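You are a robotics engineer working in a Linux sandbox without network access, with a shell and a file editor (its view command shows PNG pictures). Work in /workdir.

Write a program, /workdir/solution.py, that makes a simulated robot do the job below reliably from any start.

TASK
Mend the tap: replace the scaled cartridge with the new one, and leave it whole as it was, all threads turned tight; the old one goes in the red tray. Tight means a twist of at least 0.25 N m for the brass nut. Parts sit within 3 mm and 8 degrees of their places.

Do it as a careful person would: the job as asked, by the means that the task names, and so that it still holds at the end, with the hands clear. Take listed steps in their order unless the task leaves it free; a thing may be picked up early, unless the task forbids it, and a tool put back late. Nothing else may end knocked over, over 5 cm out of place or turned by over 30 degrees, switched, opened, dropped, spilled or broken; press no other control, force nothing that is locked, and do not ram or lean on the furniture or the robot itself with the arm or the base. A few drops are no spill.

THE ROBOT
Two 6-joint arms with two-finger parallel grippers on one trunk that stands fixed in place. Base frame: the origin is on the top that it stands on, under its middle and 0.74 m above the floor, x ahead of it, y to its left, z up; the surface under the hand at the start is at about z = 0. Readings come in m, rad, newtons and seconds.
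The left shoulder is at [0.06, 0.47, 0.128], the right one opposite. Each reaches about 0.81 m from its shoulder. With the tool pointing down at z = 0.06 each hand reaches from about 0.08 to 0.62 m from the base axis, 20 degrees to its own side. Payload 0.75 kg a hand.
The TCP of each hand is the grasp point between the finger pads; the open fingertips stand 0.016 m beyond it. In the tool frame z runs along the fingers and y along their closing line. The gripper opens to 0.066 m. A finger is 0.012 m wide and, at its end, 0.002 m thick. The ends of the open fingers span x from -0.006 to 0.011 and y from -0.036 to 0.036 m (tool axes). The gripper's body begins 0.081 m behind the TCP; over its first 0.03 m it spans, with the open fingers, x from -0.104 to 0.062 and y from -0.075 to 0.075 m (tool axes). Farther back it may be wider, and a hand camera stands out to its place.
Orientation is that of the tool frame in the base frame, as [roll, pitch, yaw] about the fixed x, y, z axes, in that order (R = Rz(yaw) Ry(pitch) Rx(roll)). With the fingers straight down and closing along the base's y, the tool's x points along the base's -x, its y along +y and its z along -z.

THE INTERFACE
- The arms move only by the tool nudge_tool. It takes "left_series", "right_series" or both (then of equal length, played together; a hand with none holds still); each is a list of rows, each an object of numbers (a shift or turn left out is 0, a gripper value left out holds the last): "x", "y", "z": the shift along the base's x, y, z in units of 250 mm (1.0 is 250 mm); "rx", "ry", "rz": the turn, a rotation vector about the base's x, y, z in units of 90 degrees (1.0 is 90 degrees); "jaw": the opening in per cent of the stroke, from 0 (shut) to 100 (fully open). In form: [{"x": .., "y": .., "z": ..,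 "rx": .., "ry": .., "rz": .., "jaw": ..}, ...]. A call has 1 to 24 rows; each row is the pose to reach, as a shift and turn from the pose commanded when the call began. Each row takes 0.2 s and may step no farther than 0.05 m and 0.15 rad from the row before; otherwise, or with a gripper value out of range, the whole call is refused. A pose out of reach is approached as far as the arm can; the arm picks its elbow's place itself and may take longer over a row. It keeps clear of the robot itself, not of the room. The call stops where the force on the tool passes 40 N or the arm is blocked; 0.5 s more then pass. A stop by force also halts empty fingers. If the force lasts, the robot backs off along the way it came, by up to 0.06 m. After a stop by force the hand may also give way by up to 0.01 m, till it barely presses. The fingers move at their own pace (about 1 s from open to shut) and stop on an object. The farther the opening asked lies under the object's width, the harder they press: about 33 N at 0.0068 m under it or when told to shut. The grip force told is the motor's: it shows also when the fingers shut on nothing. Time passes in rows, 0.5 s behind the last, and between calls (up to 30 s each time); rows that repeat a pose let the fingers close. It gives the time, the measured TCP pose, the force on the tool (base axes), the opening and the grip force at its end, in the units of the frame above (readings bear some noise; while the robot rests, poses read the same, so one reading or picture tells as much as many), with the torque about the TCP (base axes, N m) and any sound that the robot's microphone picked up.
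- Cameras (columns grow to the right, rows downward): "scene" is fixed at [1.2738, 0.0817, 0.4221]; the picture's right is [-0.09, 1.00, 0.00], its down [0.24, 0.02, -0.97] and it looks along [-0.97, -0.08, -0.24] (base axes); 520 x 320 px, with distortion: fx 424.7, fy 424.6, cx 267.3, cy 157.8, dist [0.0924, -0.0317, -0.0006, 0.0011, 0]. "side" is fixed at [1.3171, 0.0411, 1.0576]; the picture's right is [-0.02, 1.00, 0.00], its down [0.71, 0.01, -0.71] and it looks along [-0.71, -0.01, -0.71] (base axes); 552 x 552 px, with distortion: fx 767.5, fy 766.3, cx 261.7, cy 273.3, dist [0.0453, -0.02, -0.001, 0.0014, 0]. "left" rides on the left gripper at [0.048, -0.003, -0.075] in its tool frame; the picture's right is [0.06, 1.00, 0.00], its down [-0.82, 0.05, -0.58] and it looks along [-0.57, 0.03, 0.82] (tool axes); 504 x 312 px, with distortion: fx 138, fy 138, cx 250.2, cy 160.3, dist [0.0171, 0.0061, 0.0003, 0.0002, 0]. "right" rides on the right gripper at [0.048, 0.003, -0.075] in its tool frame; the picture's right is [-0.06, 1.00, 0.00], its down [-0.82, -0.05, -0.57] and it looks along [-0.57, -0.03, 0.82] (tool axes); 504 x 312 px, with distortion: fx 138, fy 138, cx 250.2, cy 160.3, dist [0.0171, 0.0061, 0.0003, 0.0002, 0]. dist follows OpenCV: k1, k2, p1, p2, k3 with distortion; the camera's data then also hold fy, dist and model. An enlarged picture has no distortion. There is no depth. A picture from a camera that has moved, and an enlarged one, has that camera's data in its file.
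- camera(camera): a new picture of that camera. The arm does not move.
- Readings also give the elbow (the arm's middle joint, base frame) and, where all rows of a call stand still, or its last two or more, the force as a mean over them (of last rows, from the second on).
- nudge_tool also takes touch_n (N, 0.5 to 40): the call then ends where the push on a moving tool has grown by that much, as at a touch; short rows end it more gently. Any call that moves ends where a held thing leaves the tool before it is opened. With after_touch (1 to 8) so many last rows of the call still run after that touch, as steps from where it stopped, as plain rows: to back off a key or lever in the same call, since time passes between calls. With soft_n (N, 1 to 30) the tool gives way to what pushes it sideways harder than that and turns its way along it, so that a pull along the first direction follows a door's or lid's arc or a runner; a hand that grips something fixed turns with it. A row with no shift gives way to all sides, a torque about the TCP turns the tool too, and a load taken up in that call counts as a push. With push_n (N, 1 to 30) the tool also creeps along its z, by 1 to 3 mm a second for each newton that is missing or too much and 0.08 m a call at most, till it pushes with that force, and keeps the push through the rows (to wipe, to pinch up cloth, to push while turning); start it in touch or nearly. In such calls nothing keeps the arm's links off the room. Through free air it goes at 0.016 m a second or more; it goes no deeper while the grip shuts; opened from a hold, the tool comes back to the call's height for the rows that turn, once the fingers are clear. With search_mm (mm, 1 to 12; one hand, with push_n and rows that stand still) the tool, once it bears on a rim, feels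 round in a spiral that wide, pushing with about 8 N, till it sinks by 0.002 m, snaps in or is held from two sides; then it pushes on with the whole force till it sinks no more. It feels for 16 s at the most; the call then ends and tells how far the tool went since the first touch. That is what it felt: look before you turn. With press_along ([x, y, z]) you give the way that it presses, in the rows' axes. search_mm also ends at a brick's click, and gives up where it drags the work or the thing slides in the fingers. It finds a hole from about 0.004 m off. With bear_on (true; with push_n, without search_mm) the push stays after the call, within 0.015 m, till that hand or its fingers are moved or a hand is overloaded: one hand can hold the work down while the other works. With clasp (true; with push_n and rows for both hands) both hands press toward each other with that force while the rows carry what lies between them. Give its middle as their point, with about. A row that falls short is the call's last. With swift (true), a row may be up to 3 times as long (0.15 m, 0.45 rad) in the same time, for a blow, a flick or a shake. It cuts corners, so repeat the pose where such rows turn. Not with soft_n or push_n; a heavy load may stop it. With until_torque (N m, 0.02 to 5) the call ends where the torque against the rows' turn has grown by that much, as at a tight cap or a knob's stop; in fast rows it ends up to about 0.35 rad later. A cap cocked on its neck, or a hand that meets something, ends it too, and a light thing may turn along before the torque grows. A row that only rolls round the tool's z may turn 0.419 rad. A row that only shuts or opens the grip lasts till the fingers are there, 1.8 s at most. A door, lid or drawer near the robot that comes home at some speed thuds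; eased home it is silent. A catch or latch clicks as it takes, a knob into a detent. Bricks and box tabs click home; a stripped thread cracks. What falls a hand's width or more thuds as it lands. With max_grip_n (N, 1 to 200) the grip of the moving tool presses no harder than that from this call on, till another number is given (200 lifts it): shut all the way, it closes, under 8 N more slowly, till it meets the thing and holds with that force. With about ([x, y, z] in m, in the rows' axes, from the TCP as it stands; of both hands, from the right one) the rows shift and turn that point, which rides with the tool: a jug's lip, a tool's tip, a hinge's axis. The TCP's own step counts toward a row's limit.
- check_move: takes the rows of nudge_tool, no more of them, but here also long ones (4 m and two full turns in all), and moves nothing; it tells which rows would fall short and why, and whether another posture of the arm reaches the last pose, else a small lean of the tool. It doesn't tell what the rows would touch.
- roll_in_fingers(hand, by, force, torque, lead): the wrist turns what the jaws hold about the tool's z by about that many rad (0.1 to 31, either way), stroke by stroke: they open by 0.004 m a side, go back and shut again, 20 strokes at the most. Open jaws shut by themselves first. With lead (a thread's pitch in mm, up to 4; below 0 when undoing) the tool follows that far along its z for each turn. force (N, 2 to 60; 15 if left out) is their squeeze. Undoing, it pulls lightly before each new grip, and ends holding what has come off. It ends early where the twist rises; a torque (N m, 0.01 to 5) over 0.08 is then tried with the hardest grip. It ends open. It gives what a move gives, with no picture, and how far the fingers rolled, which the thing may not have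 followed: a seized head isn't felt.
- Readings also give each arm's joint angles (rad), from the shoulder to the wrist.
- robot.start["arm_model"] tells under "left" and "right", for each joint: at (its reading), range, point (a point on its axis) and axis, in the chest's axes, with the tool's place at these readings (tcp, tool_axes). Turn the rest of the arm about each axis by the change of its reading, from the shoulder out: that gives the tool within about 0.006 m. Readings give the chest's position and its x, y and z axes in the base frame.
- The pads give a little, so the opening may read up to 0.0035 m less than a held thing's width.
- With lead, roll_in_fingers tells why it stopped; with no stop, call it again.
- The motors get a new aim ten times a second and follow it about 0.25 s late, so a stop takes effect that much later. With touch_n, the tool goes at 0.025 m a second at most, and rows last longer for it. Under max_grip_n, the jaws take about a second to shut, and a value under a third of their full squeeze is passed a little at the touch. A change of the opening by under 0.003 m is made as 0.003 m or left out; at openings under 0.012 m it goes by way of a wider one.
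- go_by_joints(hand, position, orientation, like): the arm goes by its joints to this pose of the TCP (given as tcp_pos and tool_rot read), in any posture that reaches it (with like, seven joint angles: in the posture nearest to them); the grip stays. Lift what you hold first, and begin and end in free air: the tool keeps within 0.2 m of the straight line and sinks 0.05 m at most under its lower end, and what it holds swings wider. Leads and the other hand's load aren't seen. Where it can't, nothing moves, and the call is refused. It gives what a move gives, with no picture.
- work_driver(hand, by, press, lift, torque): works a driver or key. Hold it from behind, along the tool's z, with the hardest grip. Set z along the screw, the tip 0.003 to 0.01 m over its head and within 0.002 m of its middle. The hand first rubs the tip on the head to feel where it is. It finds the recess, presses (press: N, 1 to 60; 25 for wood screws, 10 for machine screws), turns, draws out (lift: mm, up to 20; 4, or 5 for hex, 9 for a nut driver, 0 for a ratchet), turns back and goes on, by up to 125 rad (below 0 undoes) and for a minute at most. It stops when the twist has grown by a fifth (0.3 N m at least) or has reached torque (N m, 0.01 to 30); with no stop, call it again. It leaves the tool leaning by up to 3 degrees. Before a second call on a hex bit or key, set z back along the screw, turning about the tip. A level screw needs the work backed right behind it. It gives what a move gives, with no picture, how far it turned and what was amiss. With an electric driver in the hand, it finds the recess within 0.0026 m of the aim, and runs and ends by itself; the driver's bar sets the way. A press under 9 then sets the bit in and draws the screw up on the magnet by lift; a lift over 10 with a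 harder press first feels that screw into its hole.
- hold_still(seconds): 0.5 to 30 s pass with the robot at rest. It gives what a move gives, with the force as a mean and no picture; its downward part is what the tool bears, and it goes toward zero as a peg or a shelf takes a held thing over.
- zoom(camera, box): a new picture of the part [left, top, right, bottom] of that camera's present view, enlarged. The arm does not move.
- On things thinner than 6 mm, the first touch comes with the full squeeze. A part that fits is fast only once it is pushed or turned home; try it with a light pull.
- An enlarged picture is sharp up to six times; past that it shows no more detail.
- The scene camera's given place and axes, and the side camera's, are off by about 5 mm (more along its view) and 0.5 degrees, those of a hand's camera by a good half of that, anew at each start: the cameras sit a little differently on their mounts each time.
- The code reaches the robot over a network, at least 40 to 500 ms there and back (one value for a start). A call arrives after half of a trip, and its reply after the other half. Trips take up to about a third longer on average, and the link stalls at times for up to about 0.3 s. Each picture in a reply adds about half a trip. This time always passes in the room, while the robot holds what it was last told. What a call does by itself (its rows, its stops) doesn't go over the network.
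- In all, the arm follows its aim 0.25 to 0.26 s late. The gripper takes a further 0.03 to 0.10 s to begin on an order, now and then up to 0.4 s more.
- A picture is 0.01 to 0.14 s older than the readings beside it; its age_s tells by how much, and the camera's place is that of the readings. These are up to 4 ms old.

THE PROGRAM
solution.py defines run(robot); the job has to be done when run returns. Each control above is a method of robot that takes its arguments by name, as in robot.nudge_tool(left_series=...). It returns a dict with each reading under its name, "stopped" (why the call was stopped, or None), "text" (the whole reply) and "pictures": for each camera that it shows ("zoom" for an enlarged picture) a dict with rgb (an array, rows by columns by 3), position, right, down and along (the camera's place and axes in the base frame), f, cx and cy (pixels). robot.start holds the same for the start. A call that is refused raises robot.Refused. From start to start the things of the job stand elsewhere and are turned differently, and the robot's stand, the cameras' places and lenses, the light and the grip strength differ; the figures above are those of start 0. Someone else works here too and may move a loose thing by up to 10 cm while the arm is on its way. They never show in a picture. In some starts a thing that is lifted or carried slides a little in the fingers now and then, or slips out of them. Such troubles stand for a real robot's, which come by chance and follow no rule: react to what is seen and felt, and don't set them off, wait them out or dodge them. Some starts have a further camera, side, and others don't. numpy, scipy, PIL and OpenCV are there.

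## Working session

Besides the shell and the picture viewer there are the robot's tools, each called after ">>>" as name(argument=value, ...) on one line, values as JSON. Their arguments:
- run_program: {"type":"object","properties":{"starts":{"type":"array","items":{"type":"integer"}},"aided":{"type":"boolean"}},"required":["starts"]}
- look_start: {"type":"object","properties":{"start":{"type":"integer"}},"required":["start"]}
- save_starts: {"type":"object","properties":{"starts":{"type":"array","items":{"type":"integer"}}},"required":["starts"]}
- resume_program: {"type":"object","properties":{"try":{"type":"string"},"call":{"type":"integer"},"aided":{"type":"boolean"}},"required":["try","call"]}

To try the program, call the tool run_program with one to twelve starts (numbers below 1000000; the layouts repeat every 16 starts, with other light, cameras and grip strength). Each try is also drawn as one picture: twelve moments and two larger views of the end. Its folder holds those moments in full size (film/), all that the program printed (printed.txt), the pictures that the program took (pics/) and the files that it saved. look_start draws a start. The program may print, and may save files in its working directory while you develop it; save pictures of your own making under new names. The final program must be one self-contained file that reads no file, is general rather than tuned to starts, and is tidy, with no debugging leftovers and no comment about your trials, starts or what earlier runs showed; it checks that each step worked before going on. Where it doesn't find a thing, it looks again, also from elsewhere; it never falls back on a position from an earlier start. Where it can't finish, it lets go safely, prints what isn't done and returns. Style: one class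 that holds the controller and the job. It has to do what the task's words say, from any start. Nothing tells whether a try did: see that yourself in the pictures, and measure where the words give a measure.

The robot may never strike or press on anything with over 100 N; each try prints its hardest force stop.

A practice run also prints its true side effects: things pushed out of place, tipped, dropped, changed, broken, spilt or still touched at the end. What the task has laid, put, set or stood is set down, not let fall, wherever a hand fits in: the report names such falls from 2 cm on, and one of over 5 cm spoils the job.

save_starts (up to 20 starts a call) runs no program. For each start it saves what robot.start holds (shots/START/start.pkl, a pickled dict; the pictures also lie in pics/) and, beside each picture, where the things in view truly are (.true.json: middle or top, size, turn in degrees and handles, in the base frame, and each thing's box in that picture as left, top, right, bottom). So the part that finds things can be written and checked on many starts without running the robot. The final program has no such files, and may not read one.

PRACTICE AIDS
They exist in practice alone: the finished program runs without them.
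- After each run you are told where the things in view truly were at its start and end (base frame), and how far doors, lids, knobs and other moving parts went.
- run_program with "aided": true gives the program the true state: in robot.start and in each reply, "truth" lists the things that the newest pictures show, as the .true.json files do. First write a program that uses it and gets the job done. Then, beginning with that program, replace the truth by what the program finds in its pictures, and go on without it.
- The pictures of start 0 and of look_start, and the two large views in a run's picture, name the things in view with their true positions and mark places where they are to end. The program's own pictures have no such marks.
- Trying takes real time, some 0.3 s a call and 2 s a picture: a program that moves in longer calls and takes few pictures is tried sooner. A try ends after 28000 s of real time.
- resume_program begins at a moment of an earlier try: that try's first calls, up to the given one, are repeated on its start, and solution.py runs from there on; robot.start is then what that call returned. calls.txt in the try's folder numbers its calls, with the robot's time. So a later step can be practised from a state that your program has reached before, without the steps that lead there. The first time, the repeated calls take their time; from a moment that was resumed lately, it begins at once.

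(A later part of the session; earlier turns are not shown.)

>>> run_program(starts=[130,131,132,133,134,135,136,137,138,139])

```text
start 130: the program ran to its end; ended at 813 s after 486 calls; force stops 0; side effects: none; picture: runs/035_start130/film.png
truly, at the start (base frame, m): new cartridge middle [0.331, 0.147, 0.039], turned -169.0 degrees; cover dome middle [0.453, -0.092, 0.104], turned 135.0 degrees; tap lever middle [0.427, -0.066, 0.14], turned 135.0 degrees; red tray top [0.559, -0.233, 0.012], turned 135.0 degrees; tap leaflet middle [0.205, -0.199, 0.133], turned 136.0 degrees; tap body middle [0.433, -0.072, 0.054], turned 135.0 degrees; blue work mat middle [0.445, -0.078, 0.004], turned 135.0 degrees; red tray middle [0.559, -0.233, 0.018], turned 135.0 degrees
truly, at the end (base frame, m): new cartridge middle [0.453, -0.093, 0.105], turned 134.0 degrees; cover dome middle [0.453, -0.092, 0.104], turned 135.0 degrees; brass nut middle [0.452, -0.093, 0.102], turned -26.0 degrees; tap lever middle [0.427, -0.066, 0.14], turned 134.0 degrees; scaled cartridge middle [0.551, -0.241, 0.043], turned 106.0 degrees; red tray top [0.559, -0.234, 0.012], turned 135.0 degrees; tap leaflet middle [0.205, -0.2, 0.133], turned 136.0 degrees; charcoal towel middle [0.089, -0.709, 0.408], its own corners [[0.239, -0.838, 0.268], [-0.034, -0.573, 0.265], [-0.056, -0.581, 0.271], [0.202, -0.849, 0.265]], 9% lying open; yellow t-shirt middle [0.348, -0.652, 0.036], its own corners (two of the hem, then the upper outer ends) [[0.398, -0.581, 0.006], [0.357, -0.649, 0.005], [0.244, -0.616, 0.005], [0.441, -0.664, 0.005]], the middle of its top edge [0.265, -0.696, 0.006], 20% lying open; washing tub middle [0.342, -0.645, 0.043], turned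 135.0 degrees; tap body middle [0.432, -0.073, 0.054], turned 135.0 degrees; red tray middle [0.559, -0.234, 0.018], turned 135.0 degrees
the dome slipped out of the fingers; trying again
The tap is mended.

start 131: the program ran to its end; ended at 781 s after 420 calls; force stops 0; side effects: none; picture: runs/035_start131/film.png
truly, at the start (base frame, m): new cartridge middle [0.342, 0.089, 0.039], turned -152.0 degrees; cover dome middle [0.453, -0.092, 0.104], turned 135.0 degrees; tap lever middle [0.427, -0.066, 0.14], turned 135.0 degrees; red tray top [0.559, -0.233, 0.012], turned 135.0 degrees; tap leaflet middle [0.2, -0.191, 0.133], turned 139.0 degrees; tap body middle [0.433, -0.072, 0.054], turned 135.0 degrees; blue work mat middle [0.445, -0.078, 0.004], turned 135.0 degrees; red tray middle [0.559, -0.233, 0.018], turned 135.0 degrees
truly, at the end (base frame, m): new cartridge middle [0.453, -0.093, 0.105], turned 134.0 degrees; cover dome middle [0.453, -0.092, 0.104], turned 106.0 degrees; tap lever middle [0.428, -0.067, 0.14], turned 134.0 degrees; scaled cartridge middle [0.554, -0.24, 0.043], turned 105.0 degrees; red tray top [0.559, -0.233, 0.012], turned 135.0 degrees; tap leaflet middle [0.2, -0.191, 0.133], turned 139.0 degrees; charcoal towel middle [0.089, -0.709, 0.408], its own corners [[0.239, -0.838, 0.268], [-0.034, -0.573, 0.265], [-0.056, -0.581, 0.271], [0.202, -0.849, 0.265]], 9% lying open; yellow t-shirt middle [0.348, -0.652, 0.036], its own corners (two of the hem, then the upper outer ends) [[0.398, -0.581, 0.006], [0.357, -0.649, 0.005], [0.244, -0.616, 0.005], [0.441, -0.664, 0.005]], the middle of its top edge [0.265, -0.696, 0.006], 20% lying open; tap body middle [0.433, -0.073, 0.054], turned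 134.0 degrees; washing tub middle [0.342, -0.645, 0.043], turned 135.0 degrees; red tray middle [0.559, -0.233, 0.018], turned 135.0 degrees
The tap is mended.

start 132: the program ran to its end; ended at 624 s after 372 calls; force stops 0; side effects: none; picture: runs/035_start132/film.png
truly, at the start (base frame, m): new cartridge middle [0.303, -0.01, 0.039], turned 111.0 degrees; cover dome middle [0.453, -0.092, 0.104], turned 135.0 degrees; tap lever middle [0.427, -0.066, 0.14], turned 135.0 degrees; red tray top [0.559, -0.233, 0.012], turned 135.0 degrees; tap leaflet middle [0.179, -0.222, 0.133], turned 132.0 degrees; tap body middle [0.433, -0.072, 0.054], turned 135.0 degrees; blue work mat middle [0.445, -0.078, 0.004], turned 135.0 degrees; red tray middle [0.559, -0.233, 0.018], turned 135.0 degrees
truly, at the end (base frame, m): new cartridge middle [0.451, -0.094, 0.105], turned 134.0 degrees; cover dome middle [0.452, -0.094, 0.104], turned 134.0 degrees; tap lever middle [0.426, -0.068, 0.14], turned 134.0 degrees; scaled cartridge middle [0.555, -0.243, 0.043], turned 104.0 degrees; red tray top [0.559, -0.233, 0.012], turned 135.0 degrees; tap leaflet middle [0.179, -0.222, 0.133], turned 132.0 degrees; charcoal towel middle [0.089, -0.709, 0.408], its own corners [[0.239, -0.838, 0.268], [-0.034, -0.573, 0.265], [-0.056, -0.581, 0.271], [0.202, -0.849, 0.265]], 9% lying open; tap body middle [0.432, -0.074, 0.054], turned 134.0 degrees; yellow t-shirt middle [0.348, -0.652, 0.036], its own corners (two of the hem, then the upper outer ends) [[0.398, -0.581, 0.006], [0.357, -0.649, 0.005], [0.244, -0.616, 0.005], [0.441, -0.664, 0.005]], the middle of its top edge [0.265, -0.696, 0.006], 20% lying open; washing tub middle [0.342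, -0.645, 0.043], turned 135.0 degrees; red tray middle [0.559, -0.233, 0.018], turned 135.0 degrees
The tap is mended.

start 133: the program ran to its end; ended at 585 s after 355 calls; force stops 0; side effects: none; picture: runs/035_start133/film.png
truly, at the start (base frame, m): new cartridge middle [0.356, 0.052, 0.039], turned 97.0 degrees; cover dome middle [0.262, -0.099, 0.104], turned 45.0 degrees; tap lever middle [0.287, -0.073, 0.14], turned 45.0 degrees; red tray top [0.12, -0.205, 0.012], turned 45.0 degrees; tap body middle [0.281, -0.079, 0.054], turned 45.0 degrees; blue work mat middle [0.276, -0.092, 0.004], turned 45.0 degrees; folded t-shirt middle [0.361, 0.675, 0.036], turned 46.0 degrees; red tray middle [0.12, -0.205, 0.018], turned 45.0 degrees; folded t-shirt middle [0.365, 0.667, 0.015], turned 44.0 degrees; pile board middle [0.366, 0.666, 0.003], turned 45.0 degrees; tap leaflet middle [0.226, 0.195, 0.133], turned 49.0 degrees
truly, at the end (base frame, m): new cartridge middle [0.262, -0.1, 0.105], turned 44.0 degrees; cover dome middle [0.262, -0.1, 0.104], turned 45.0 degrees; tap lever middle [0.287, -0.073, 0.14], turned 46.0 degrees; scaled cartridge middle [0.126, -0.212, 0.043], turned 75.0 degrees; red tray top [0.12, -0.205, 0.012], turned 45.0 degrees; tap leaflet middle [0.226, 0.195, 0.133], turned 49.0 degrees; red tray middle [0.12, -0.205, 0.018], turned 45.0 degrees; tap body middle [0.281, -0.079, 0.054], turned 45.0 degrees; blue work mat middle [0.276, -0.092, 0.004], turned 45.0 degrees; folded t-shirt middle [0.361, 0.675, 0.036], turned 46.0 degrees
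The tap is mended.

start 134: the program ran to its end; ended at 634 s after 366 calls; force stops 0; side effects: none; picture: runs/035_start134/film.png
truly, at the start (base frame, m): new cartridge middle [0.426, 0.054, 0.039], turned 103.0 degrees; cover dome middle [0.262, -0.099, 0.104], turned 45.0 degrees; tap lever middle [0.287, -0.073, 0.14], turned 45.0 degrees; red tray top [0.12, -0.205, 0.012], turned 45.0 degrees; folded t-shirt middle [0.361, 0.675, 0.036], turned 46.0 degrees; tap body middle [0.281, -0.079, 0.054], turned 45.0 degrees; folded t-shirt middle [0.365, 0.667, 0.015], turned 44.0 degrees; red tray middle [0.12, -0.205, 0.018], turned 45.0 degrees; pile board middle [0.366, 0.666, 0.003], turned 45.0 degrees; blue work mat middle [0.276, -0.092, 0.004], turned 45.0 degrees; tap leaflet middle [0.21, 0.204, 0.133], turned 36.0 degrees
truly, at the end (base frame, m): new cartridge middle [0.261, -0.099, 0.105], turned 45.0 degrees; cover dome middle [0.261, -0.099, 0.104], turned 47.0 degrees; tap lever middle [0.287, -0.073, 0.14], turned 46.0 degrees; scaled cartridge middle [0.123, -0.211, 0.043], turned 75.0 degrees; red tray top [0.12, -0.205, 0.012], turned 45.0 degrees; tap leaflet middle [0.21, 0.204, 0.133], turned 36.0 degrees; red tray middle [0.12, -0.205, 0.018], turned 45.0 degrees; tap body middle [0.281, -0.079, 0.054], turned 45.0 degrees; blue work mat middle [0.276, -0.092, 0.004], turned 45.0 degrees; folded t-shirt middle [0.361, 0.675, 0.036], turned 46.0 degrees
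The tap is mended.

start 135: the program ran to its end; ended at 838 s after 450 calls; force stops 0; side effects: none; picture: runs/035_start135/film.png
truly, at the start (base frame, m): new cartridge middle [0.408, 0.084, 0.039], turned 116.0 degrees; cover dome middle [0.453, -0.092, 0.104], turned 135.0 degrees; tap lever middle [0.427, -0.066, 0.14], turned 135.0 degrees; red tray top [0.559, -0.233, 0.012], turned 135.0 degrees; tap leaflet middle [0.206, -0.199, 0.133], turned 135.0 degrees; tap body middle [0.433, -0.072, 0.054], turned 135.0 degrees; blue work mat middle [0.445, -0.078, 0.004], turned 135.0 degrees; red tray middle [0.559, -0.233, 0.018], turned 135.0 degrees
truly, at the end (base frame, m): new cartridge middle [0.453, -0.092, 0.105], turned 135.0 degrees; cover dome middle [0.453, -0.092, 0.104], turned 105.0 degrees; tap lever middle [0.427, -0.066, 0.14], turned 135.0 degrees; scaled cartridge middle [0.554, -0.238, 0.043], turned 105.0 degrees; red tray top [0.559, -0.233, 0.012], turned 135.0 degrees; tap leaflet middle [0.206, -0.199, 0.133], turned 135.0 degrees; charcoal towel middle [0.089, -0.709, 0.408], its own corners [[0.239, -0.838, 0.268], [-0.034, -0.573, 0.265], [-0.056, -0.581, 0.271], [0.202, -0.849, 0.265]], 9% lying open; yellow t-shirt middle [0.348, -0.652, 0.036], its own corners (two of the hem, then the upper outer ends) [[0.398, -0.581, 0.006], [0.357, -0.649, 0.005], [0.244, -0.616, 0.005], [0.441, -0.664, 0.005]], the middle of its top edge [0.265, -0.696, 0.006], 20% lying open; tap body middle [0.433, -0.072, 0.054], turned 135.0 degrees; washing tub middle [0.342, -0.645, 0.043], turned 135.0 degrees; red tray middle [0.559, -0.233, 0.018], turned 135.0 degrees
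the new cartridge sits too high; trying again
The tap is mended.

start 136: the program ran to its end; ended at 723 s after 413 calls; force stops 0; side effects: none; picture: runs/035_start136/film.png
truly, at the start (base frame, m): new cartridge middle [0.344, 0.16, 0.039], turned 40.0 degrees; cover dome middle [0.453, -0.092, 0.104], turned 135.0 degrees; tap lever middle [0.427, -0.066, 0.14], turned 135.0 degrees; red tray top [0.559, -0.233, 0.012], turned 135.0 degrees; tap leaflet middle [0.214, -0.208, 0.133], turned 131.0 degrees; tap body middle [0.433, -0.072, 0.054], turned 135.0 degrees; blue work mat middle [0.445, -0.078, 0.004], turned 135.0 degrees; red tray middle [0.559, -0.233, 0.018], turned 135.0 degrees
truly, at the end (base frame, m): new cartridge middle [0.454, -0.091, 0.105], turned -45.0 degrees; cover dome middle [0.454, -0.092, 0.104], turned 106.0 degrees; tap lever middle [0.43, -0.065, 0.14], turned 133.0 degrees; scaled cartridge middle [0.553, -0.241, 0.043], turned 105.0 degrees; red tray top [0.559, -0.233, 0.012], turned 135.0 degrees; tap leaflet middle [0.214, -0.208, 0.133], turned 131.0 degrees; yellow t-shirt middle [0.348, -0.652, 0.036], its own corners (two of the hem, then the upper outer ends) [[0.398, -0.581, 0.006], [0.357, -0.649, 0.005], [0.244, -0.616, 0.005], [0.441, -0.664, 0.005]], the middle of its top edge [0.265, -0.696, 0.006], 20% lying open; tap body middle [0.434, -0.072, 0.054], turned 136.0 degrees; washing tub middle [0.342, -0.645, 0.043], turned 135.0 degrees; red tray middle [0.559, -0.233, 0.018], turned 135.0 degrees
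The tap is mended.

start 137: the program ran to its end; ended at 838 s after 402 calls; force stops 0; side effects: none; picture: runs/035_start137/film.png
truly, at the start (base frame, m): new cartridge middle [0.491, 0.108, 0.017], turned 127.0 degrees; cover dome middle [0.453, -0.092, 0.104], turned 135.0 degrees; tap lever middle [0.427, -0.066, 0.14], turned 135.0 degrees; red tray top [0.559, -0.233, 0.012], turned 135.0 degrees; tap leaflet middle [0.186, -0.24, 0.133], turned 130.0 degrees; tap body middle [0.433, -0.072, 0.054], turned 135.0 degrees; blue work mat middle [0.445, -0.078, 0.004], turned 135.0 degrees; red tray middle [0.559, -0.233, 0.018], turned 135.0 degrees
truly, at the end (base frame, m): new cartridge middle [0.453, -0.092, 0.105], turned -44.0 degrees; cover dome middle [0.454, -0.092, 0.104], turned 105.0 degrees; tap lever middle [0.428, -0.066, 0.14], turned 134.0 degrees; scaled cartridge middle [0.555, -0.241, 0.043], turned 105.0 degrees; red tray top [0.559, -0.233, 0.012], turned 135.0 degrees; tap leaflet middle [0.186, -0.24, 0.133], turned 130.0 degrees; charcoal towel middle [0.089, -0.709, 0.408], its own corners [[0.239, -0.838, 0.268], [-0.034, -0.573, 0.265], [-0.056, -0.581, 0.271], [0.202, -0.849, 0.265]], 9% lying open; yellow t-shirt middle [0.348, -0.652, 0.036], its own corners (two of the hem, then the upper outer ends) [[0.398, -0.581, 0.006], [0.357, -0.649, 0.005], [0.244, -0.616, 0.005], [0.441, -0.664, 0.005]], the middle of its top edge [0.265, -0.696, 0.006], 20% lying open; tap body middle [0.433, -0.072, 0.054], turned 135.0 degrees; washing tub middle [0.342, -0.645, 0.043], turned 135.0 degrees; red tray middle [0.559, -0.233, 0.018], turned 135.0 degrees
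the new cartridge is to be taken another way; trying again
The tap is mended.

start 138: the program ran to its end; ended at 745 s after 429 calls; force stops 0; side effects: none; picture: runs/035_start138/film.png
truly, at the start (base frame, m): new cartridge middle [0.331, 0.025, 0.039], turned -37.0 degrees; cover dome middle [0.453, -0.092, 0.104], turned 135.0 degrees; tap lever middle [0.427, -0.066, 0.14], turned 135.0 degrees; red tray top [0.559, -0.233, 0.012], turned 135.0 degrees; tap leaflet middle [0.206, -0.248, 0.133], turned 131.0 degrees; tap body middle [0.433, -0.072, 0.054], turned 135.0 degrees; blue work mat middle [0.445, -0.078, 0.004], turned 135.0 degrees; red tray middle [0.559, -0.233, 0.018], turned 135.0 degrees
truly, at the end (base frame, m): new cartridge middle [0.452, -0.095, 0.105], turned -46.0 degrees; cover dome middle [0.452, -0.095, 0.104], turned 133.0 degrees; tap lever middle [0.427, -0.069, 0.14], turned 133.0 degrees; scaled cartridge middle [0.553, -0.239, 0.043], turned 105.0 degrees; red tray top [0.559, -0.234, 0.012], turned 135.0 degrees; tap leaflet middle [0.206, -0.248, 0.133], turned 131.0 degrees; charcoal towel middle [0.089, -0.709, 0.408], its own corners [[0.239, -0.838, 0.268], [-0.034, -0.573, 0.265], [-0.056, -0.581, 0.271], [0.202, -0.849, 0.265]], 9% lying open; yellow t-shirt middle [0.348, -0.652, 0.036], its own corners (two of the hem, then the upper outer ends) [[0.398, -0.581, 0.006], [0.357, -0.649, 0.005], [0.244, -0.616, 0.005], [0.441, -0.664, 0.005]], the middle of its top edge [0.265, -0.696, 0.006], 20% lying open; tap body middle [0.432, -0.075, 0.054], turned 133.0 degrees; washing tub middle [0.342, -0.645, 0.043], turned 135.0 degrees; red tray middle [0.559, -0.234, 0.018],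 turned 135.0 degrees
no clear way; trying again
The tap is mended.

start 139: the program ran to its end; ended at 613 s after 399 calls; force stops 0; side effects: none; picture: runs/035_start139/film.png
truly, at the start (base frame, m): new cartridge middle [0.448, 0.07, 0.039], turned 86.0 degrees; cover dome middle [0.453, -0.092, 0.104], turned 135.0 degrees; tap lever middle [0.427, -0.066, 0.14], turned 135.0 degrees; red tray top [0.559, -0.233, 0.012], turned 135.0 degrees; tap leaflet middle [0.189, -0.217, 0.133], turned 136.0 degrees; tap body middle [0.433, -0.072, 0.054], turned 135.0 degrees; blue work mat middle [0.445, -0.078, 0.004], turned 135.0 degrees; red tray middle [0.559, -0.233, 0.018], turned 135.0 degrees
truly, at the end (base frame, m): new cartridge middle [0.258, 0.0, 0.039], turned 76.0 degrees; cover dome middle [0.314, -0.055, 0.024], turned 135.0 degrees; brass nut middle [0.288, 0.063, 0.018], turned -59.0 degrees; tap lever middle [0.179, 0.03, 0.018], turned 95.0 degrees; scaled cartridge middle [0.554, -0.238, 0.043], turned 105.0 degrees; red tray top [0.559, -0.233, 0.012], turned 135.0 degrees; tap leaflet middle [0.146, -0.265, 0.133], turned 147.0 degrees; yellow t-shirt middle [0.348, -0.652, 0.036], its own corners (two of the hem, then the upper outer ends) [[0.398, -0.581, 0.006], [0.357, -0.649, 0.005], [0.244, -0.616, 0.005], [0.441, -0.664, 0.005]], the middle of its top edge [0.265, -0.696, 0.006], 20% lying open; tap body middle [0.433, -0.072, 0.054], turned 135.0 degrees; washing tub middle [0.342, -0.645, 0.043], turned 135.0 degrees; red tray middle [0.559, -0.233, 0.018], turned 135.0 degrees
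the new cartridge sits too high; trying again
the new cartridge has swung in the fingers; trying again
Stopped: the new cartridge can't be set in its place. Not done: fit the new cartridge, put the nut on, tighten the nut, put the dome on, put the lever on, press the lever home, take the hands away.
```

View /workdir/runs/035_start139/film.png

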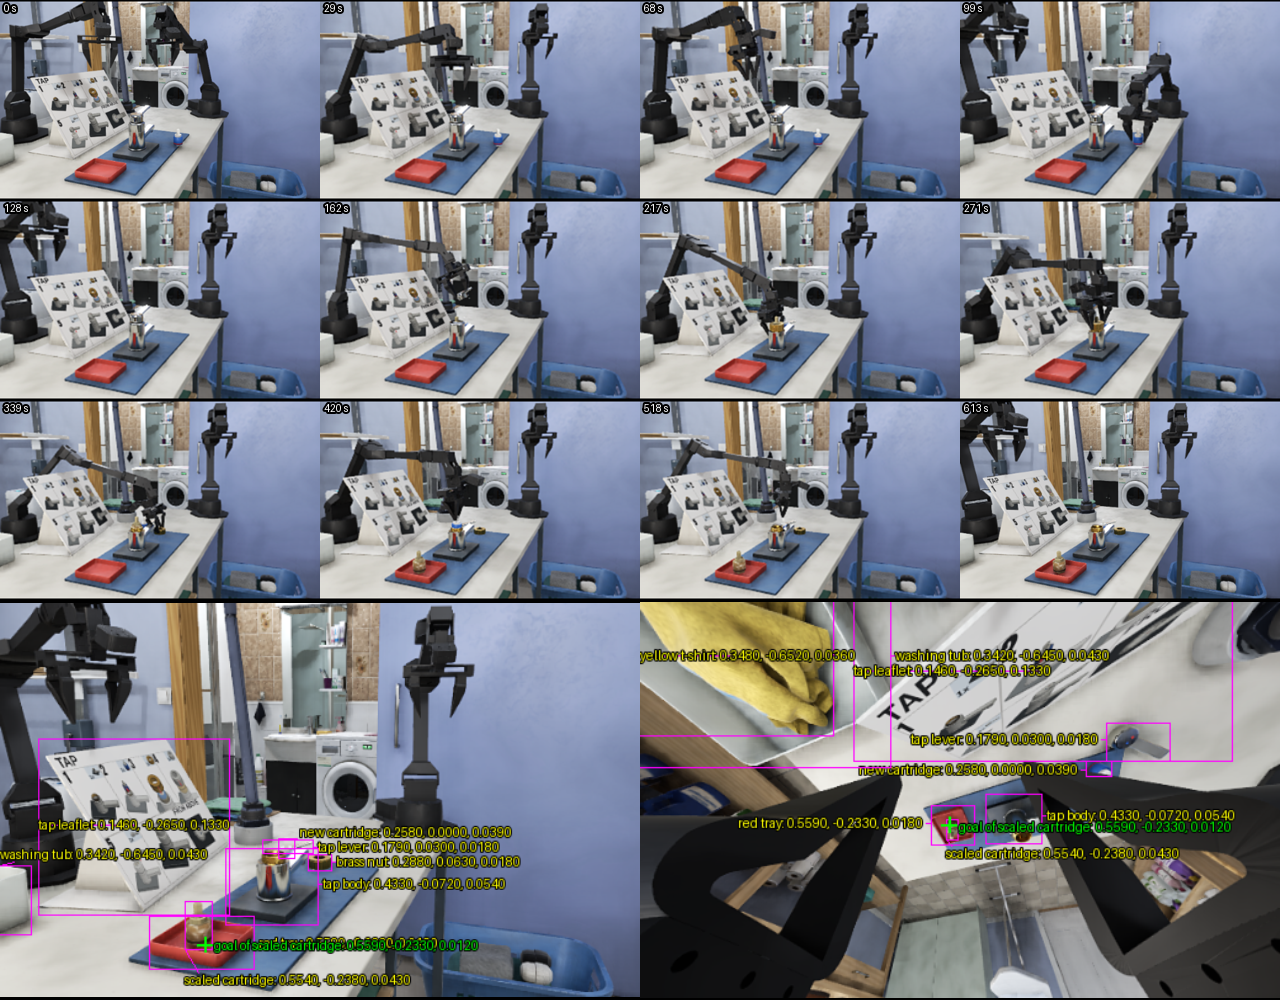

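```bash
cd /workdir; grep -n "" runs/034_start121/full.txt | sed -n '/fit the\|put_on new/,$p' | cut -c1-190 | head -90
```

```text
146:[567 1106s] ===== put_on new cartridge
147:[571 1114s] locate new cartridge [0.81] [232   2  35] tilt 0/0 err [-0.3  0.  -0.2] yaw -3
148:[574 1117s] locate new cartridge [0.81] [232   1  35] tilt 0/0 err [-0.3  0.2 -0. ] yaw -3
149:[579 1124s] closed on new cartridge r [231.2   3.5  70.6] tilt [  8.3 -14.7] hd -60 F [0.1, 0.2, 0.5] Mz 0.01 w 0.0079
150:[581 1126s] hold new cartridge [0.77, 0.78] d [-0.4 -0.1] -1.1 tilt 0/1 err [-1.  -0.3  0.2] yaw 0
151:[582 1130s] TEXT nudge_tool ['heard: thud']
152:[583 1132s] DROP new cartridge [181  -8 149]
153:dropped new cartridge; trying again
154:[583 1132s] search new cartridge [181  -8 149]
155:[591 1146s] suspects: truth [189 -26  26] tilt 90 rank 0 off 8 
156:[600 1160s] examine new cartridge 0.77 spot [195 -22  28] tilt 91/90 err [ 0.4  0.1 -0.4]
157:[607 1186s] locate new cartridge [0.74] [194 -23  25] tilt 89/90 err [-1.9  2.1 -1.3]
158:[610 1189s] locate new cartridge [0.76] [194 -23  25] tilt 90/90 err [-1.9  2.  -1. ]
159:[615 1197s] closed on new cartridge l [192.3 -27.   30.5] tilt [28.5 37.9] hd 27 F [-0.3, 0.0, 1.0] Mz 0.01 w 0.0332
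160:[617 1198s] hold new cartridge [0.7, 0.69] d [-0.8 -1.9] -1.0 tilt 90/90 err [-0.6  1.8 -0.1]
161:[620 1210s] STOP nudge_tool stopped in row 13 (left hand): the held thing left the tool; the commanded pose is now the
162:the new cartridge slipped out of the fingers; trying again
163:[621 1213s] search new cartridge [214  -5  56]
164:[629 1228s] suspects: truth [211  -8  39] tilt 0 rank 0 off 3 
165:[638 1242s] examine new cartridge 0.79 spot [213  -9  28] tilt 0/0 err [-0.4 -0.5  0.6] yaw 2
166:[644 1263s] locate new cartridge [0.03]
167:the new cartridge isn't where it was; trying again
168:[644 1263s] search new cartridge [211  -7  36]
169:[651 1277s] suspects: truth [135 -40  39] tilt 0 rank 0 off 4 
170:[660 1291s] examine new cartridge 0.78 spot [132 -37  28] tilt 0/0 err [-0.3  0.9  0.2] yaw 6
171:[663 1303s] locate new cartridge [0.83] [135 -40  35] tilt 0/0 err [-0.3  0.5 -0.1] yaw 1
172:[666 1306s] locate new cartridge [0.76] [135 -40  35] tilt 0/0 err [-0.4  0.2  0.2] yaw 1
173:[669 1311s] closed on new cartridge r [134.2 -38.2  69.2] tilt [  6.1 -16. ] hd -69 F [2.9, 5.3, 2.8] Mz -0.02 w 0.0079
174:[671 1312s] hold new cartridge [0.68, 0.68] d [-0.6 -0.9] -0.6 tilt 0/1 err [-0.3 -0.8  1.2] yaw 1
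175:[675 1320s] hold new cartridge [0.71, 0.71] d [-0.2  0.5] -0.1 tilt 0/1 err [-0.3  0.1  0.9] yaw 0
176:[680 1325s] hold new cartridge [0.71, 0.71] d [0.1 0. ] 0.3 tilt 0/1 err [-0.4 -0.   0.6] yaw 0
177:[689 1342s] lowered new cartridge high 4.6 calls 9 r [ -0.1   1.7 139.1] tilt [ -0.2 -17.2] hd -90 F [0.1, 0.6, 0.4] Mz 0.01 w 0.0079
178:[689 1342s] let go new cartridge tilt 1 r [ -0.1   1.7 139.1] tilt [ -0.2 -17.2] hd -90 F [0.1, 0.6, 0.4] Mz 0.01 w 0.0079
179:[695 1348s] seen new cartridge 0.65 rise 4.3 tilt 0/0 err [-0.7 -0.5 -0.4] yaw -0
180:the new cartridge sits too high; trying again
181:[698 1351s] locate new cartridge [0.79] [  0   0 105] tilt 1/0 err [-0.1 -0.   0.2] yaw -2
182:[701 1354s] locate new cartridge [0.78] [  0   0 105] tilt 1/0 err [0.  0.2 0.2] yaw -1
183:[706 1362s] closed on new cartridge r [ -1.1   2.5 141.1] tilt [ -0.3 -17.8] hd -91 F [0.3, -0.7, 1.0] Mz -0.02 w 0.0079
184:[708 1363s] hold new cartridge [0.73, 0.72] d [ 0.6 -1.4] 0.1 tilt 1/1 err [-1.  -0.5  1. ] yaw -1
185:[712 1371s] hold new cartridge [0.76, 0.76] d [-0.3  0.2] -0.4 tilt 0/1 err [-1.5 -0.   0.9] yaw -1
186:[713 1374s] let go new cartridge tilt 0 r [203.4  -4.7  70.9] tilt [  8.3 -14.5] hd -60 F [-0.8, -0.1, 6.8] Mz 0.0 w 0.0079
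187:[719 1380s] locate new cartridge [0.82] [205  -6  35] tilt 0/0 err [-0.9  0.8 -0. ] yaw -1
188:[722 1384s] locate new cartridge [0.83] [204  -6  35] tilt 0/0 err [-0.8  0.7 -0. ] yaw -1
189:[725 1386s] locate new cartridge [0.82] [204  -6  35] tilt 0/0 err [-0.8  0.7 -0. ] yaw -1
190:[730 1394s] closed on new cartridge r [203.   -4.   70.4] tilt [  8.4 -14.9] hd -61 F [0.8, 2.1, -0.4] Mz -0.01 w 0.0079
191:[732 1396s] hold new cartridge [0.77, 0.77] d [-0.4 -0.6] -1.1 tilt 1/1 err [-1.1 -0.2  0.8] yaw -1
192:[735 1399s] hold new cartridge [0.76, 0.77] d [-0.1 -0.1] -0.2 tilt 0/2 err [-0.9 -0.8  0.8] yaw -1
193:[736 1401s] let go new cartridge tilt 0 r [204.1  -4.9  70.4] tilt [  7.9 -14.1] hd -60 F [-1.0, -0.3, 7.7] Mz 0.0 w 0.0079
194:[742 1407s] locate new cartridge [0.83] [204  -6  35] tilt 0/0 err [-0.8 -0.3 -0.1] yaw -2
195:[745 1410s] locate new cartridge [0.84] [205  -6  35] tilt 0/0 err [-1.  -0.1 -0. ] yaw -2
196:[748 1413s] locate new cartridge [0.81] [205  -6  35] tilt 0/0 err [-0.7  0.  -0. ] yaw 3
197:[753 1421s] closed on new cartridge r [202.4  -3.9  70.1] tilt [  9.4 -13.9] hd -56 F [0.9, 2.4, -0.2] Mz 0.02 w 0.0079
198:[755 1422s] hold new cartridge [0.75, 0.76] d [0.  0.9] -0.1 tilt 0/1 err [-1.2  1.1 -1. ] yaw -1
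199:[758 1425s] hold new cartridge [0.77, 0.77] d [-0.3 -0.7] -0.9 tilt 1/0 err [-0.5  0.6 -1. ] yaw 0
200:[759 1428s] let go new cartridge tilt 0 r [203.4  -4.7  70. ] tilt [  8.  -13.9] hd -60 F [-2.4, -4.6, 0.8] Mz 0.02 w 0.0079
201:[765 1434s] locate new cartridge [0.83] [205  -6  35] tilt 0/0 err [-0.5  0.3 -0. ] yaw -1
202:[768 1437s] locate new cartridge [0.83] [204  -6  35] tilt 0/0 err [-0.4  0.  -0.1] yaw -2
203:[771 1440s] locate new cartridge [0.82] [204  -6  35] tilt 0/0 err [-0.5 -0.   0. ] yaw -3
204:[776 1448s] closed on new cartridge r [203.8  -2.9  69.4] tilt [  7.8 -14.8] hd -63 F [0.6, 2.5, -0.5] Mz 0.01 w 0.0079
205:[778 1449s] hold new cartridge [0.76, 0.77] d [-0.7  0.5] -0.9 tilt 1/1 err [-0.8  0.4 -0.3] yaw 0
206:[781 1452s] hold new cartridge [0.72, 0.73] d [-0.  -0.1] 0.0 tilt 0/1 err [-1.5 -0.8  0.7] yaw -0
207:[782 1455s] let go new cartridge tilt 0 r [202.4  -4.7  70.1] tilt [  7.9 -13.9] hd -60 F [-0.3, -1.1, 7.1] Mz 0.03 w 0.0079
208:[788 1460s] locate new cartridge [0.83] [204  -6  35] tilt 0/0 err [-0.9  0.4 -0. ] yaw -2
209:[791 1464s] locate new cartridge [0.83] [204  -6  35] tilt 0/0 err [-0.9  0.4 -0. ] yaw -4
210:[794 1466s] locate new cartridge [0.81] [204  -6  35] tilt 0/0 err [-1.   0.2  0. ] yaw -3
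211:[797 1472s] closed on new cartridge r [202.3  -3.5  70. ] tilt [  7.8 -15. ] hd -63 F [-0.6, -0.6, -0.2] Mz -0.04 w 0.0079
212:[799 1473s] hold new cartridge [0.77, 0.77] d [-0.3 -0.2] -0.6 tilt 1/0 err [-1.  -0.2  0.3] yaw -0
213:[802 1476s] hold new cartridge [0.76, 0.76] d [-0.3  0.2] -0.3 tilt 0/1 err [-0.3  0.3 -0.4] yaw -0
214:[803 1479s] let go new cartridge tilt 0 r [202.7  -2.9  69.8] tilt [  7.9 -13.7] hd -60 F [0.9, -1.2, 5.7] Mz -0.01 w 0.0079
215:[809 1485s] locate new cartridge [0.84] [203  -4  35] tilt 0/0 err [-0.3 -0.4 -0. ] yaw -0
216:[812 1488s] locate new cartridge [0.84] [204  -3  35] tilt 0/0 err [-0.9 -0.1 -0.1] yaw -1
217:[815 1491s] locate new cartridge [0.81] [203  -4  35] tilt 0/0 err [-0.3 -0.7  0. ] yaw -1
218:[819 1497s] closed on new cartridge r [201.7  -1.4  70.5] tilt [  8.1 -14.7] hd -61 F [0.4, 0.1, -0.5] Mz -0.01 w 0.0079
219:[821 1499s] hold new cartridge [0.75, 0.76] d [-0.8 -0.8] -0.7 tilt 1/0 err [-0.7  0.1  0.3] yaw -1
220:[824 1502s] hold new cartridge [0.75, 0.75] d [-0.3  1.3] 0.0 tilt 0/1 err [-0.9  0.1 -1.3] yaw -1
221:[825 1504s] let go new cartridge tilt 0 r [203.3  -1.8  70.1] tilt [  8.1 -13.9] hd -60 F [0.1, -1.8, 1.5] Mz 0.03 w 0.0079
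222:[831 1510s] locate new cartridge [0.83] [205  -3  35] tilt 0/0 err [-0.4  0.3 -0. ] yaw -1
223:Stopped: the new cartridge can't be set in its place. Not done: fit the new cartridge, put the nut on, tighten the nut, put the dome on, put the lever on, press the lever home, take the 
```

```bash
cd /workdir; ls runs/035_start139 runs/035_start139/film; ls runs/035_start139/pics | wc -l; cat runs/035_start139/printed.txt; sed -n 60,150p runs/035_start139/calls.txt | cut -c1-150
```

```text
runs/035_start139:
calls.txt
film
film.png
pics
printed.txt
solution.py

runs/035_start139/film:
00_0s.png
01_29s.png
02_68s.png
03_99s.png
04_128s.png
05_162s.png
06_217s.png
07_271s.png
08_339s.png
09_420s.png
10_518s.png
11_613s.png
282
the new cartridge sits too high; trying again
the new cartridge has swung in the fingers; trying again
Stopped: the new cartridge can't be set in its place. Not done: fit the new cartridge, put the nut on, tighten the nut, put the dome on, put the lever on, press the lever home, take the hands away.
60 121.1 s camera
61 121.3 s zoom
62 124.9 s nudge_tool
63 127.7 s nudge_tool
64 128.5 s go_by_joints
65 132.3 s nudge_tool
66 136.2 s nudge_tool
67 136.2 s camera
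68 136.3 s zoom
69 137.9 s nudge_tool
70 137.9 s camera
71 139.0 s nudge_tool
72 140.6 s nudge_tool
73 141.9 s nudge_tool
74 143.5 s nudge_tool
75 145.0 s nudge_tool
76 146.8 s nudge_tool
77 146.9 s zoom
78 147.3 s zoom
79 153.6 s nudge_tool
80 157.9 s nudge_tool
81 162.3 s nudge_tool
82 166.9 s nudge_tool
83 171.3 s nudge_tool
84 171.4 s camera
85 171.5 s zoom
86 173.7 s nudge_tool
87 175.2 s nudge_tool
88 176.2 s nudge_tool
89 179.2 s nudge_tool
90 180.1 s nudge_tool
91 180.2 s camera
92 180.4 s zoom
93 185.5 s nudge_tool
94 189.8 s nudge_tool
95 194.0 s nudge_tool
96 194.1 s camera
97 194.2 s zoom
98 196.1 s nudge_tool
99 196.2 s camera
100 197.1 s nudge_tool
101 198.7 s nudge_tool
102 200.2 s nudge_tool
103 201.6 s nudge_tool
104 203.1 s nudge_tool
105 205.6 s nudge_tool
106 205.7 s zoom
107 209.8 s nudge_tool
108 213.4 s nudge_tool
109 213.5 s camera
110 213.8 s zoom
111 215.8 s nudge_tool
112 217.2 s nudge_tool
113 218.2 s nudge_tool
114 220.0 s nudge_tool
115 220.7 s nudge_tool
116 220.8 s camera
117 220.9 s zoom
118 225.2 s nudge_tool
119 229.1 s nudge_tool
120 229.2 s camera
121 229.3 s zoom
122 231.2 s nudge_tool
123 231.3 s camera
124 233.7 s nudge_tool
125 233.8 s camera
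126 235.4 s nudge_tool
127 237.1 s nudge_tool
128 240.9 s nudge_tool
129 242.2 s nudge_tool
130 243.2 s nudge_tool
131 247.0 s nudge_tool
132 247.0 s camera
133 248.6 s nudge_tool
134 249.9 s nudge_tool
135 251.4 s nudge_tool
136 255.2 s nudge_tool
137 256.6 s nudge_tool
138 257.5 s nudge_tool
139 261.3 s nudge_tool
140 261.4 s camera
141 262.8 s nudge_tool
142 264.2 s nudge_tool
143 265.6 s nudge_tool
144 267.2 s nudge_tool
145 271.0 s nudge_tool
146 272.4 s nudge_tool
147 273.5 s nudge_tool
148 277.3 s nudge_tool
149 277.4 s camera
150 278.8 s nudge_tool
```

```bash
cd /workdir; ls runs/035_start139/pics | grep png | sed -n 20,75p | tr '\n' ' '; python3 - <<'E'
import cv2,numpy as np,glob
fs=sorted(glob.glob('runs/035_start139/film/*.png'))[4:10]
im=[cv2.imread(f) for f in fs]; print(im[0].shape)
cv2.imwrite('v/a.png',np.vstack([np.hstack(im[:3]),np.hstack(im[3:])]))
E
```

```text
053_left.png 054_zoom.png 063_zoom.png 067_left.png 068_zoom.png 075_left.png 076_zoom.png 084_right.png 085_zoom.png 087_right.png 095_zoom.png 096_zoom.png 105_right.png 106_zoom.png 112_right.png 113_zoom.png 119_right.png 120_zoom.png 122_right.png 130_zoom.png 133_right.png 134_zoom.png 141_right.png 142_zoom.png 146_right.png 147_zoom.png 149_right.png 151_right.png 159_right.png 168_right.png 178_right.png 192_right.png 194_right.png 200_zoom.png 206_right.png 207_zoom.png 214_right.png 215_zoom.png 220_right.png 221_zoom.png 223_right.png 228_zoom.png 231_right.png 232_zoom.png 239_right.png 240_zoom.png 243_right.png 244_zoom.png 246_right.png 247_zoom.png 255_zoom.png 258_right.png 259_zoom.png 263_right.png 264_zoom.png 279_right.png (400, 640, 3)
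```

View /workdir/v/a.png

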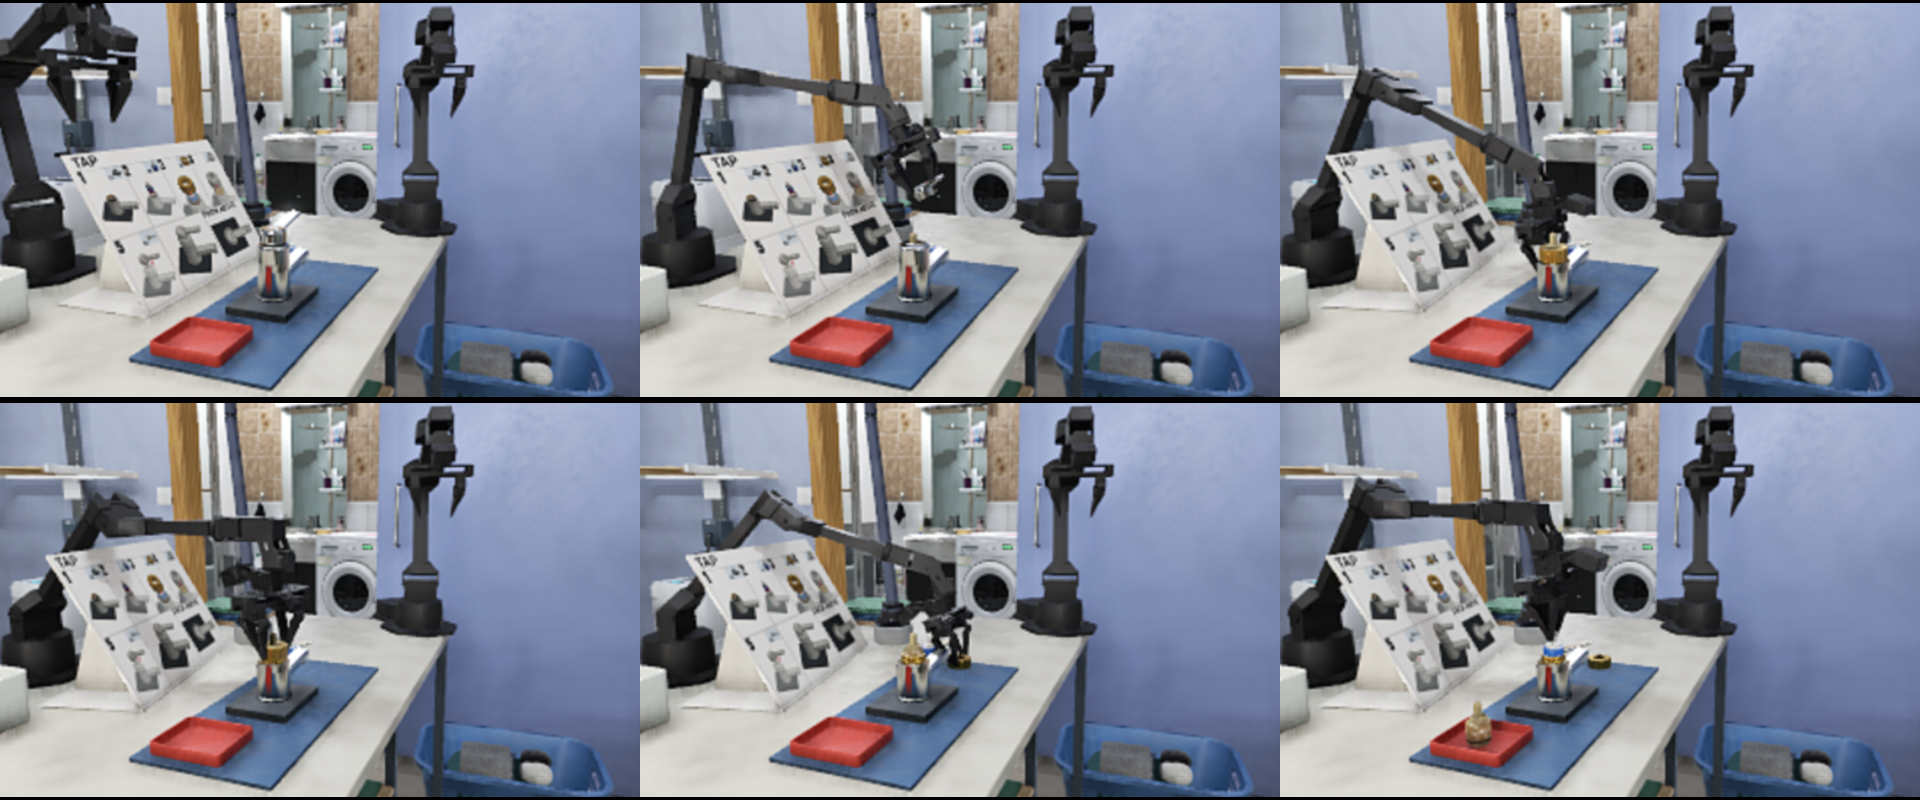

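```bash
cd /workdir; python3 - <<'E'
import cv2,numpy as np,glob,json
fs=[f'runs/035_start139/pics/{n}_right.png' for n in ('084','105','112','119','122','133')]
im=[cv2.imread(f) for f in fs]; print(im[0].shape)
cv2.imwrite('v/a.png',np.vstack([np.hstack(im[:3]),np.hstack(im[3:])]))
E
cat runs/035_start139/pics/105_right.json | head -c 600
```

```text
(312, 504, 3)
{"position": [0.1816, -0.0151, 0.1189], "right": [0.8497, -0.5272, -0.0083], "down": [-0.5273, -0.8496, -0.0102], "along": [-0.0016, 0.013, -0.9999], "f": 138.0, "cx": 250.2, "cy": 160.3, "fy": 138.0, "dist": [0.0171, 0.0061, 0.0003, 0.0002, 0], "model": "radial", "age_s": 0.14}
```

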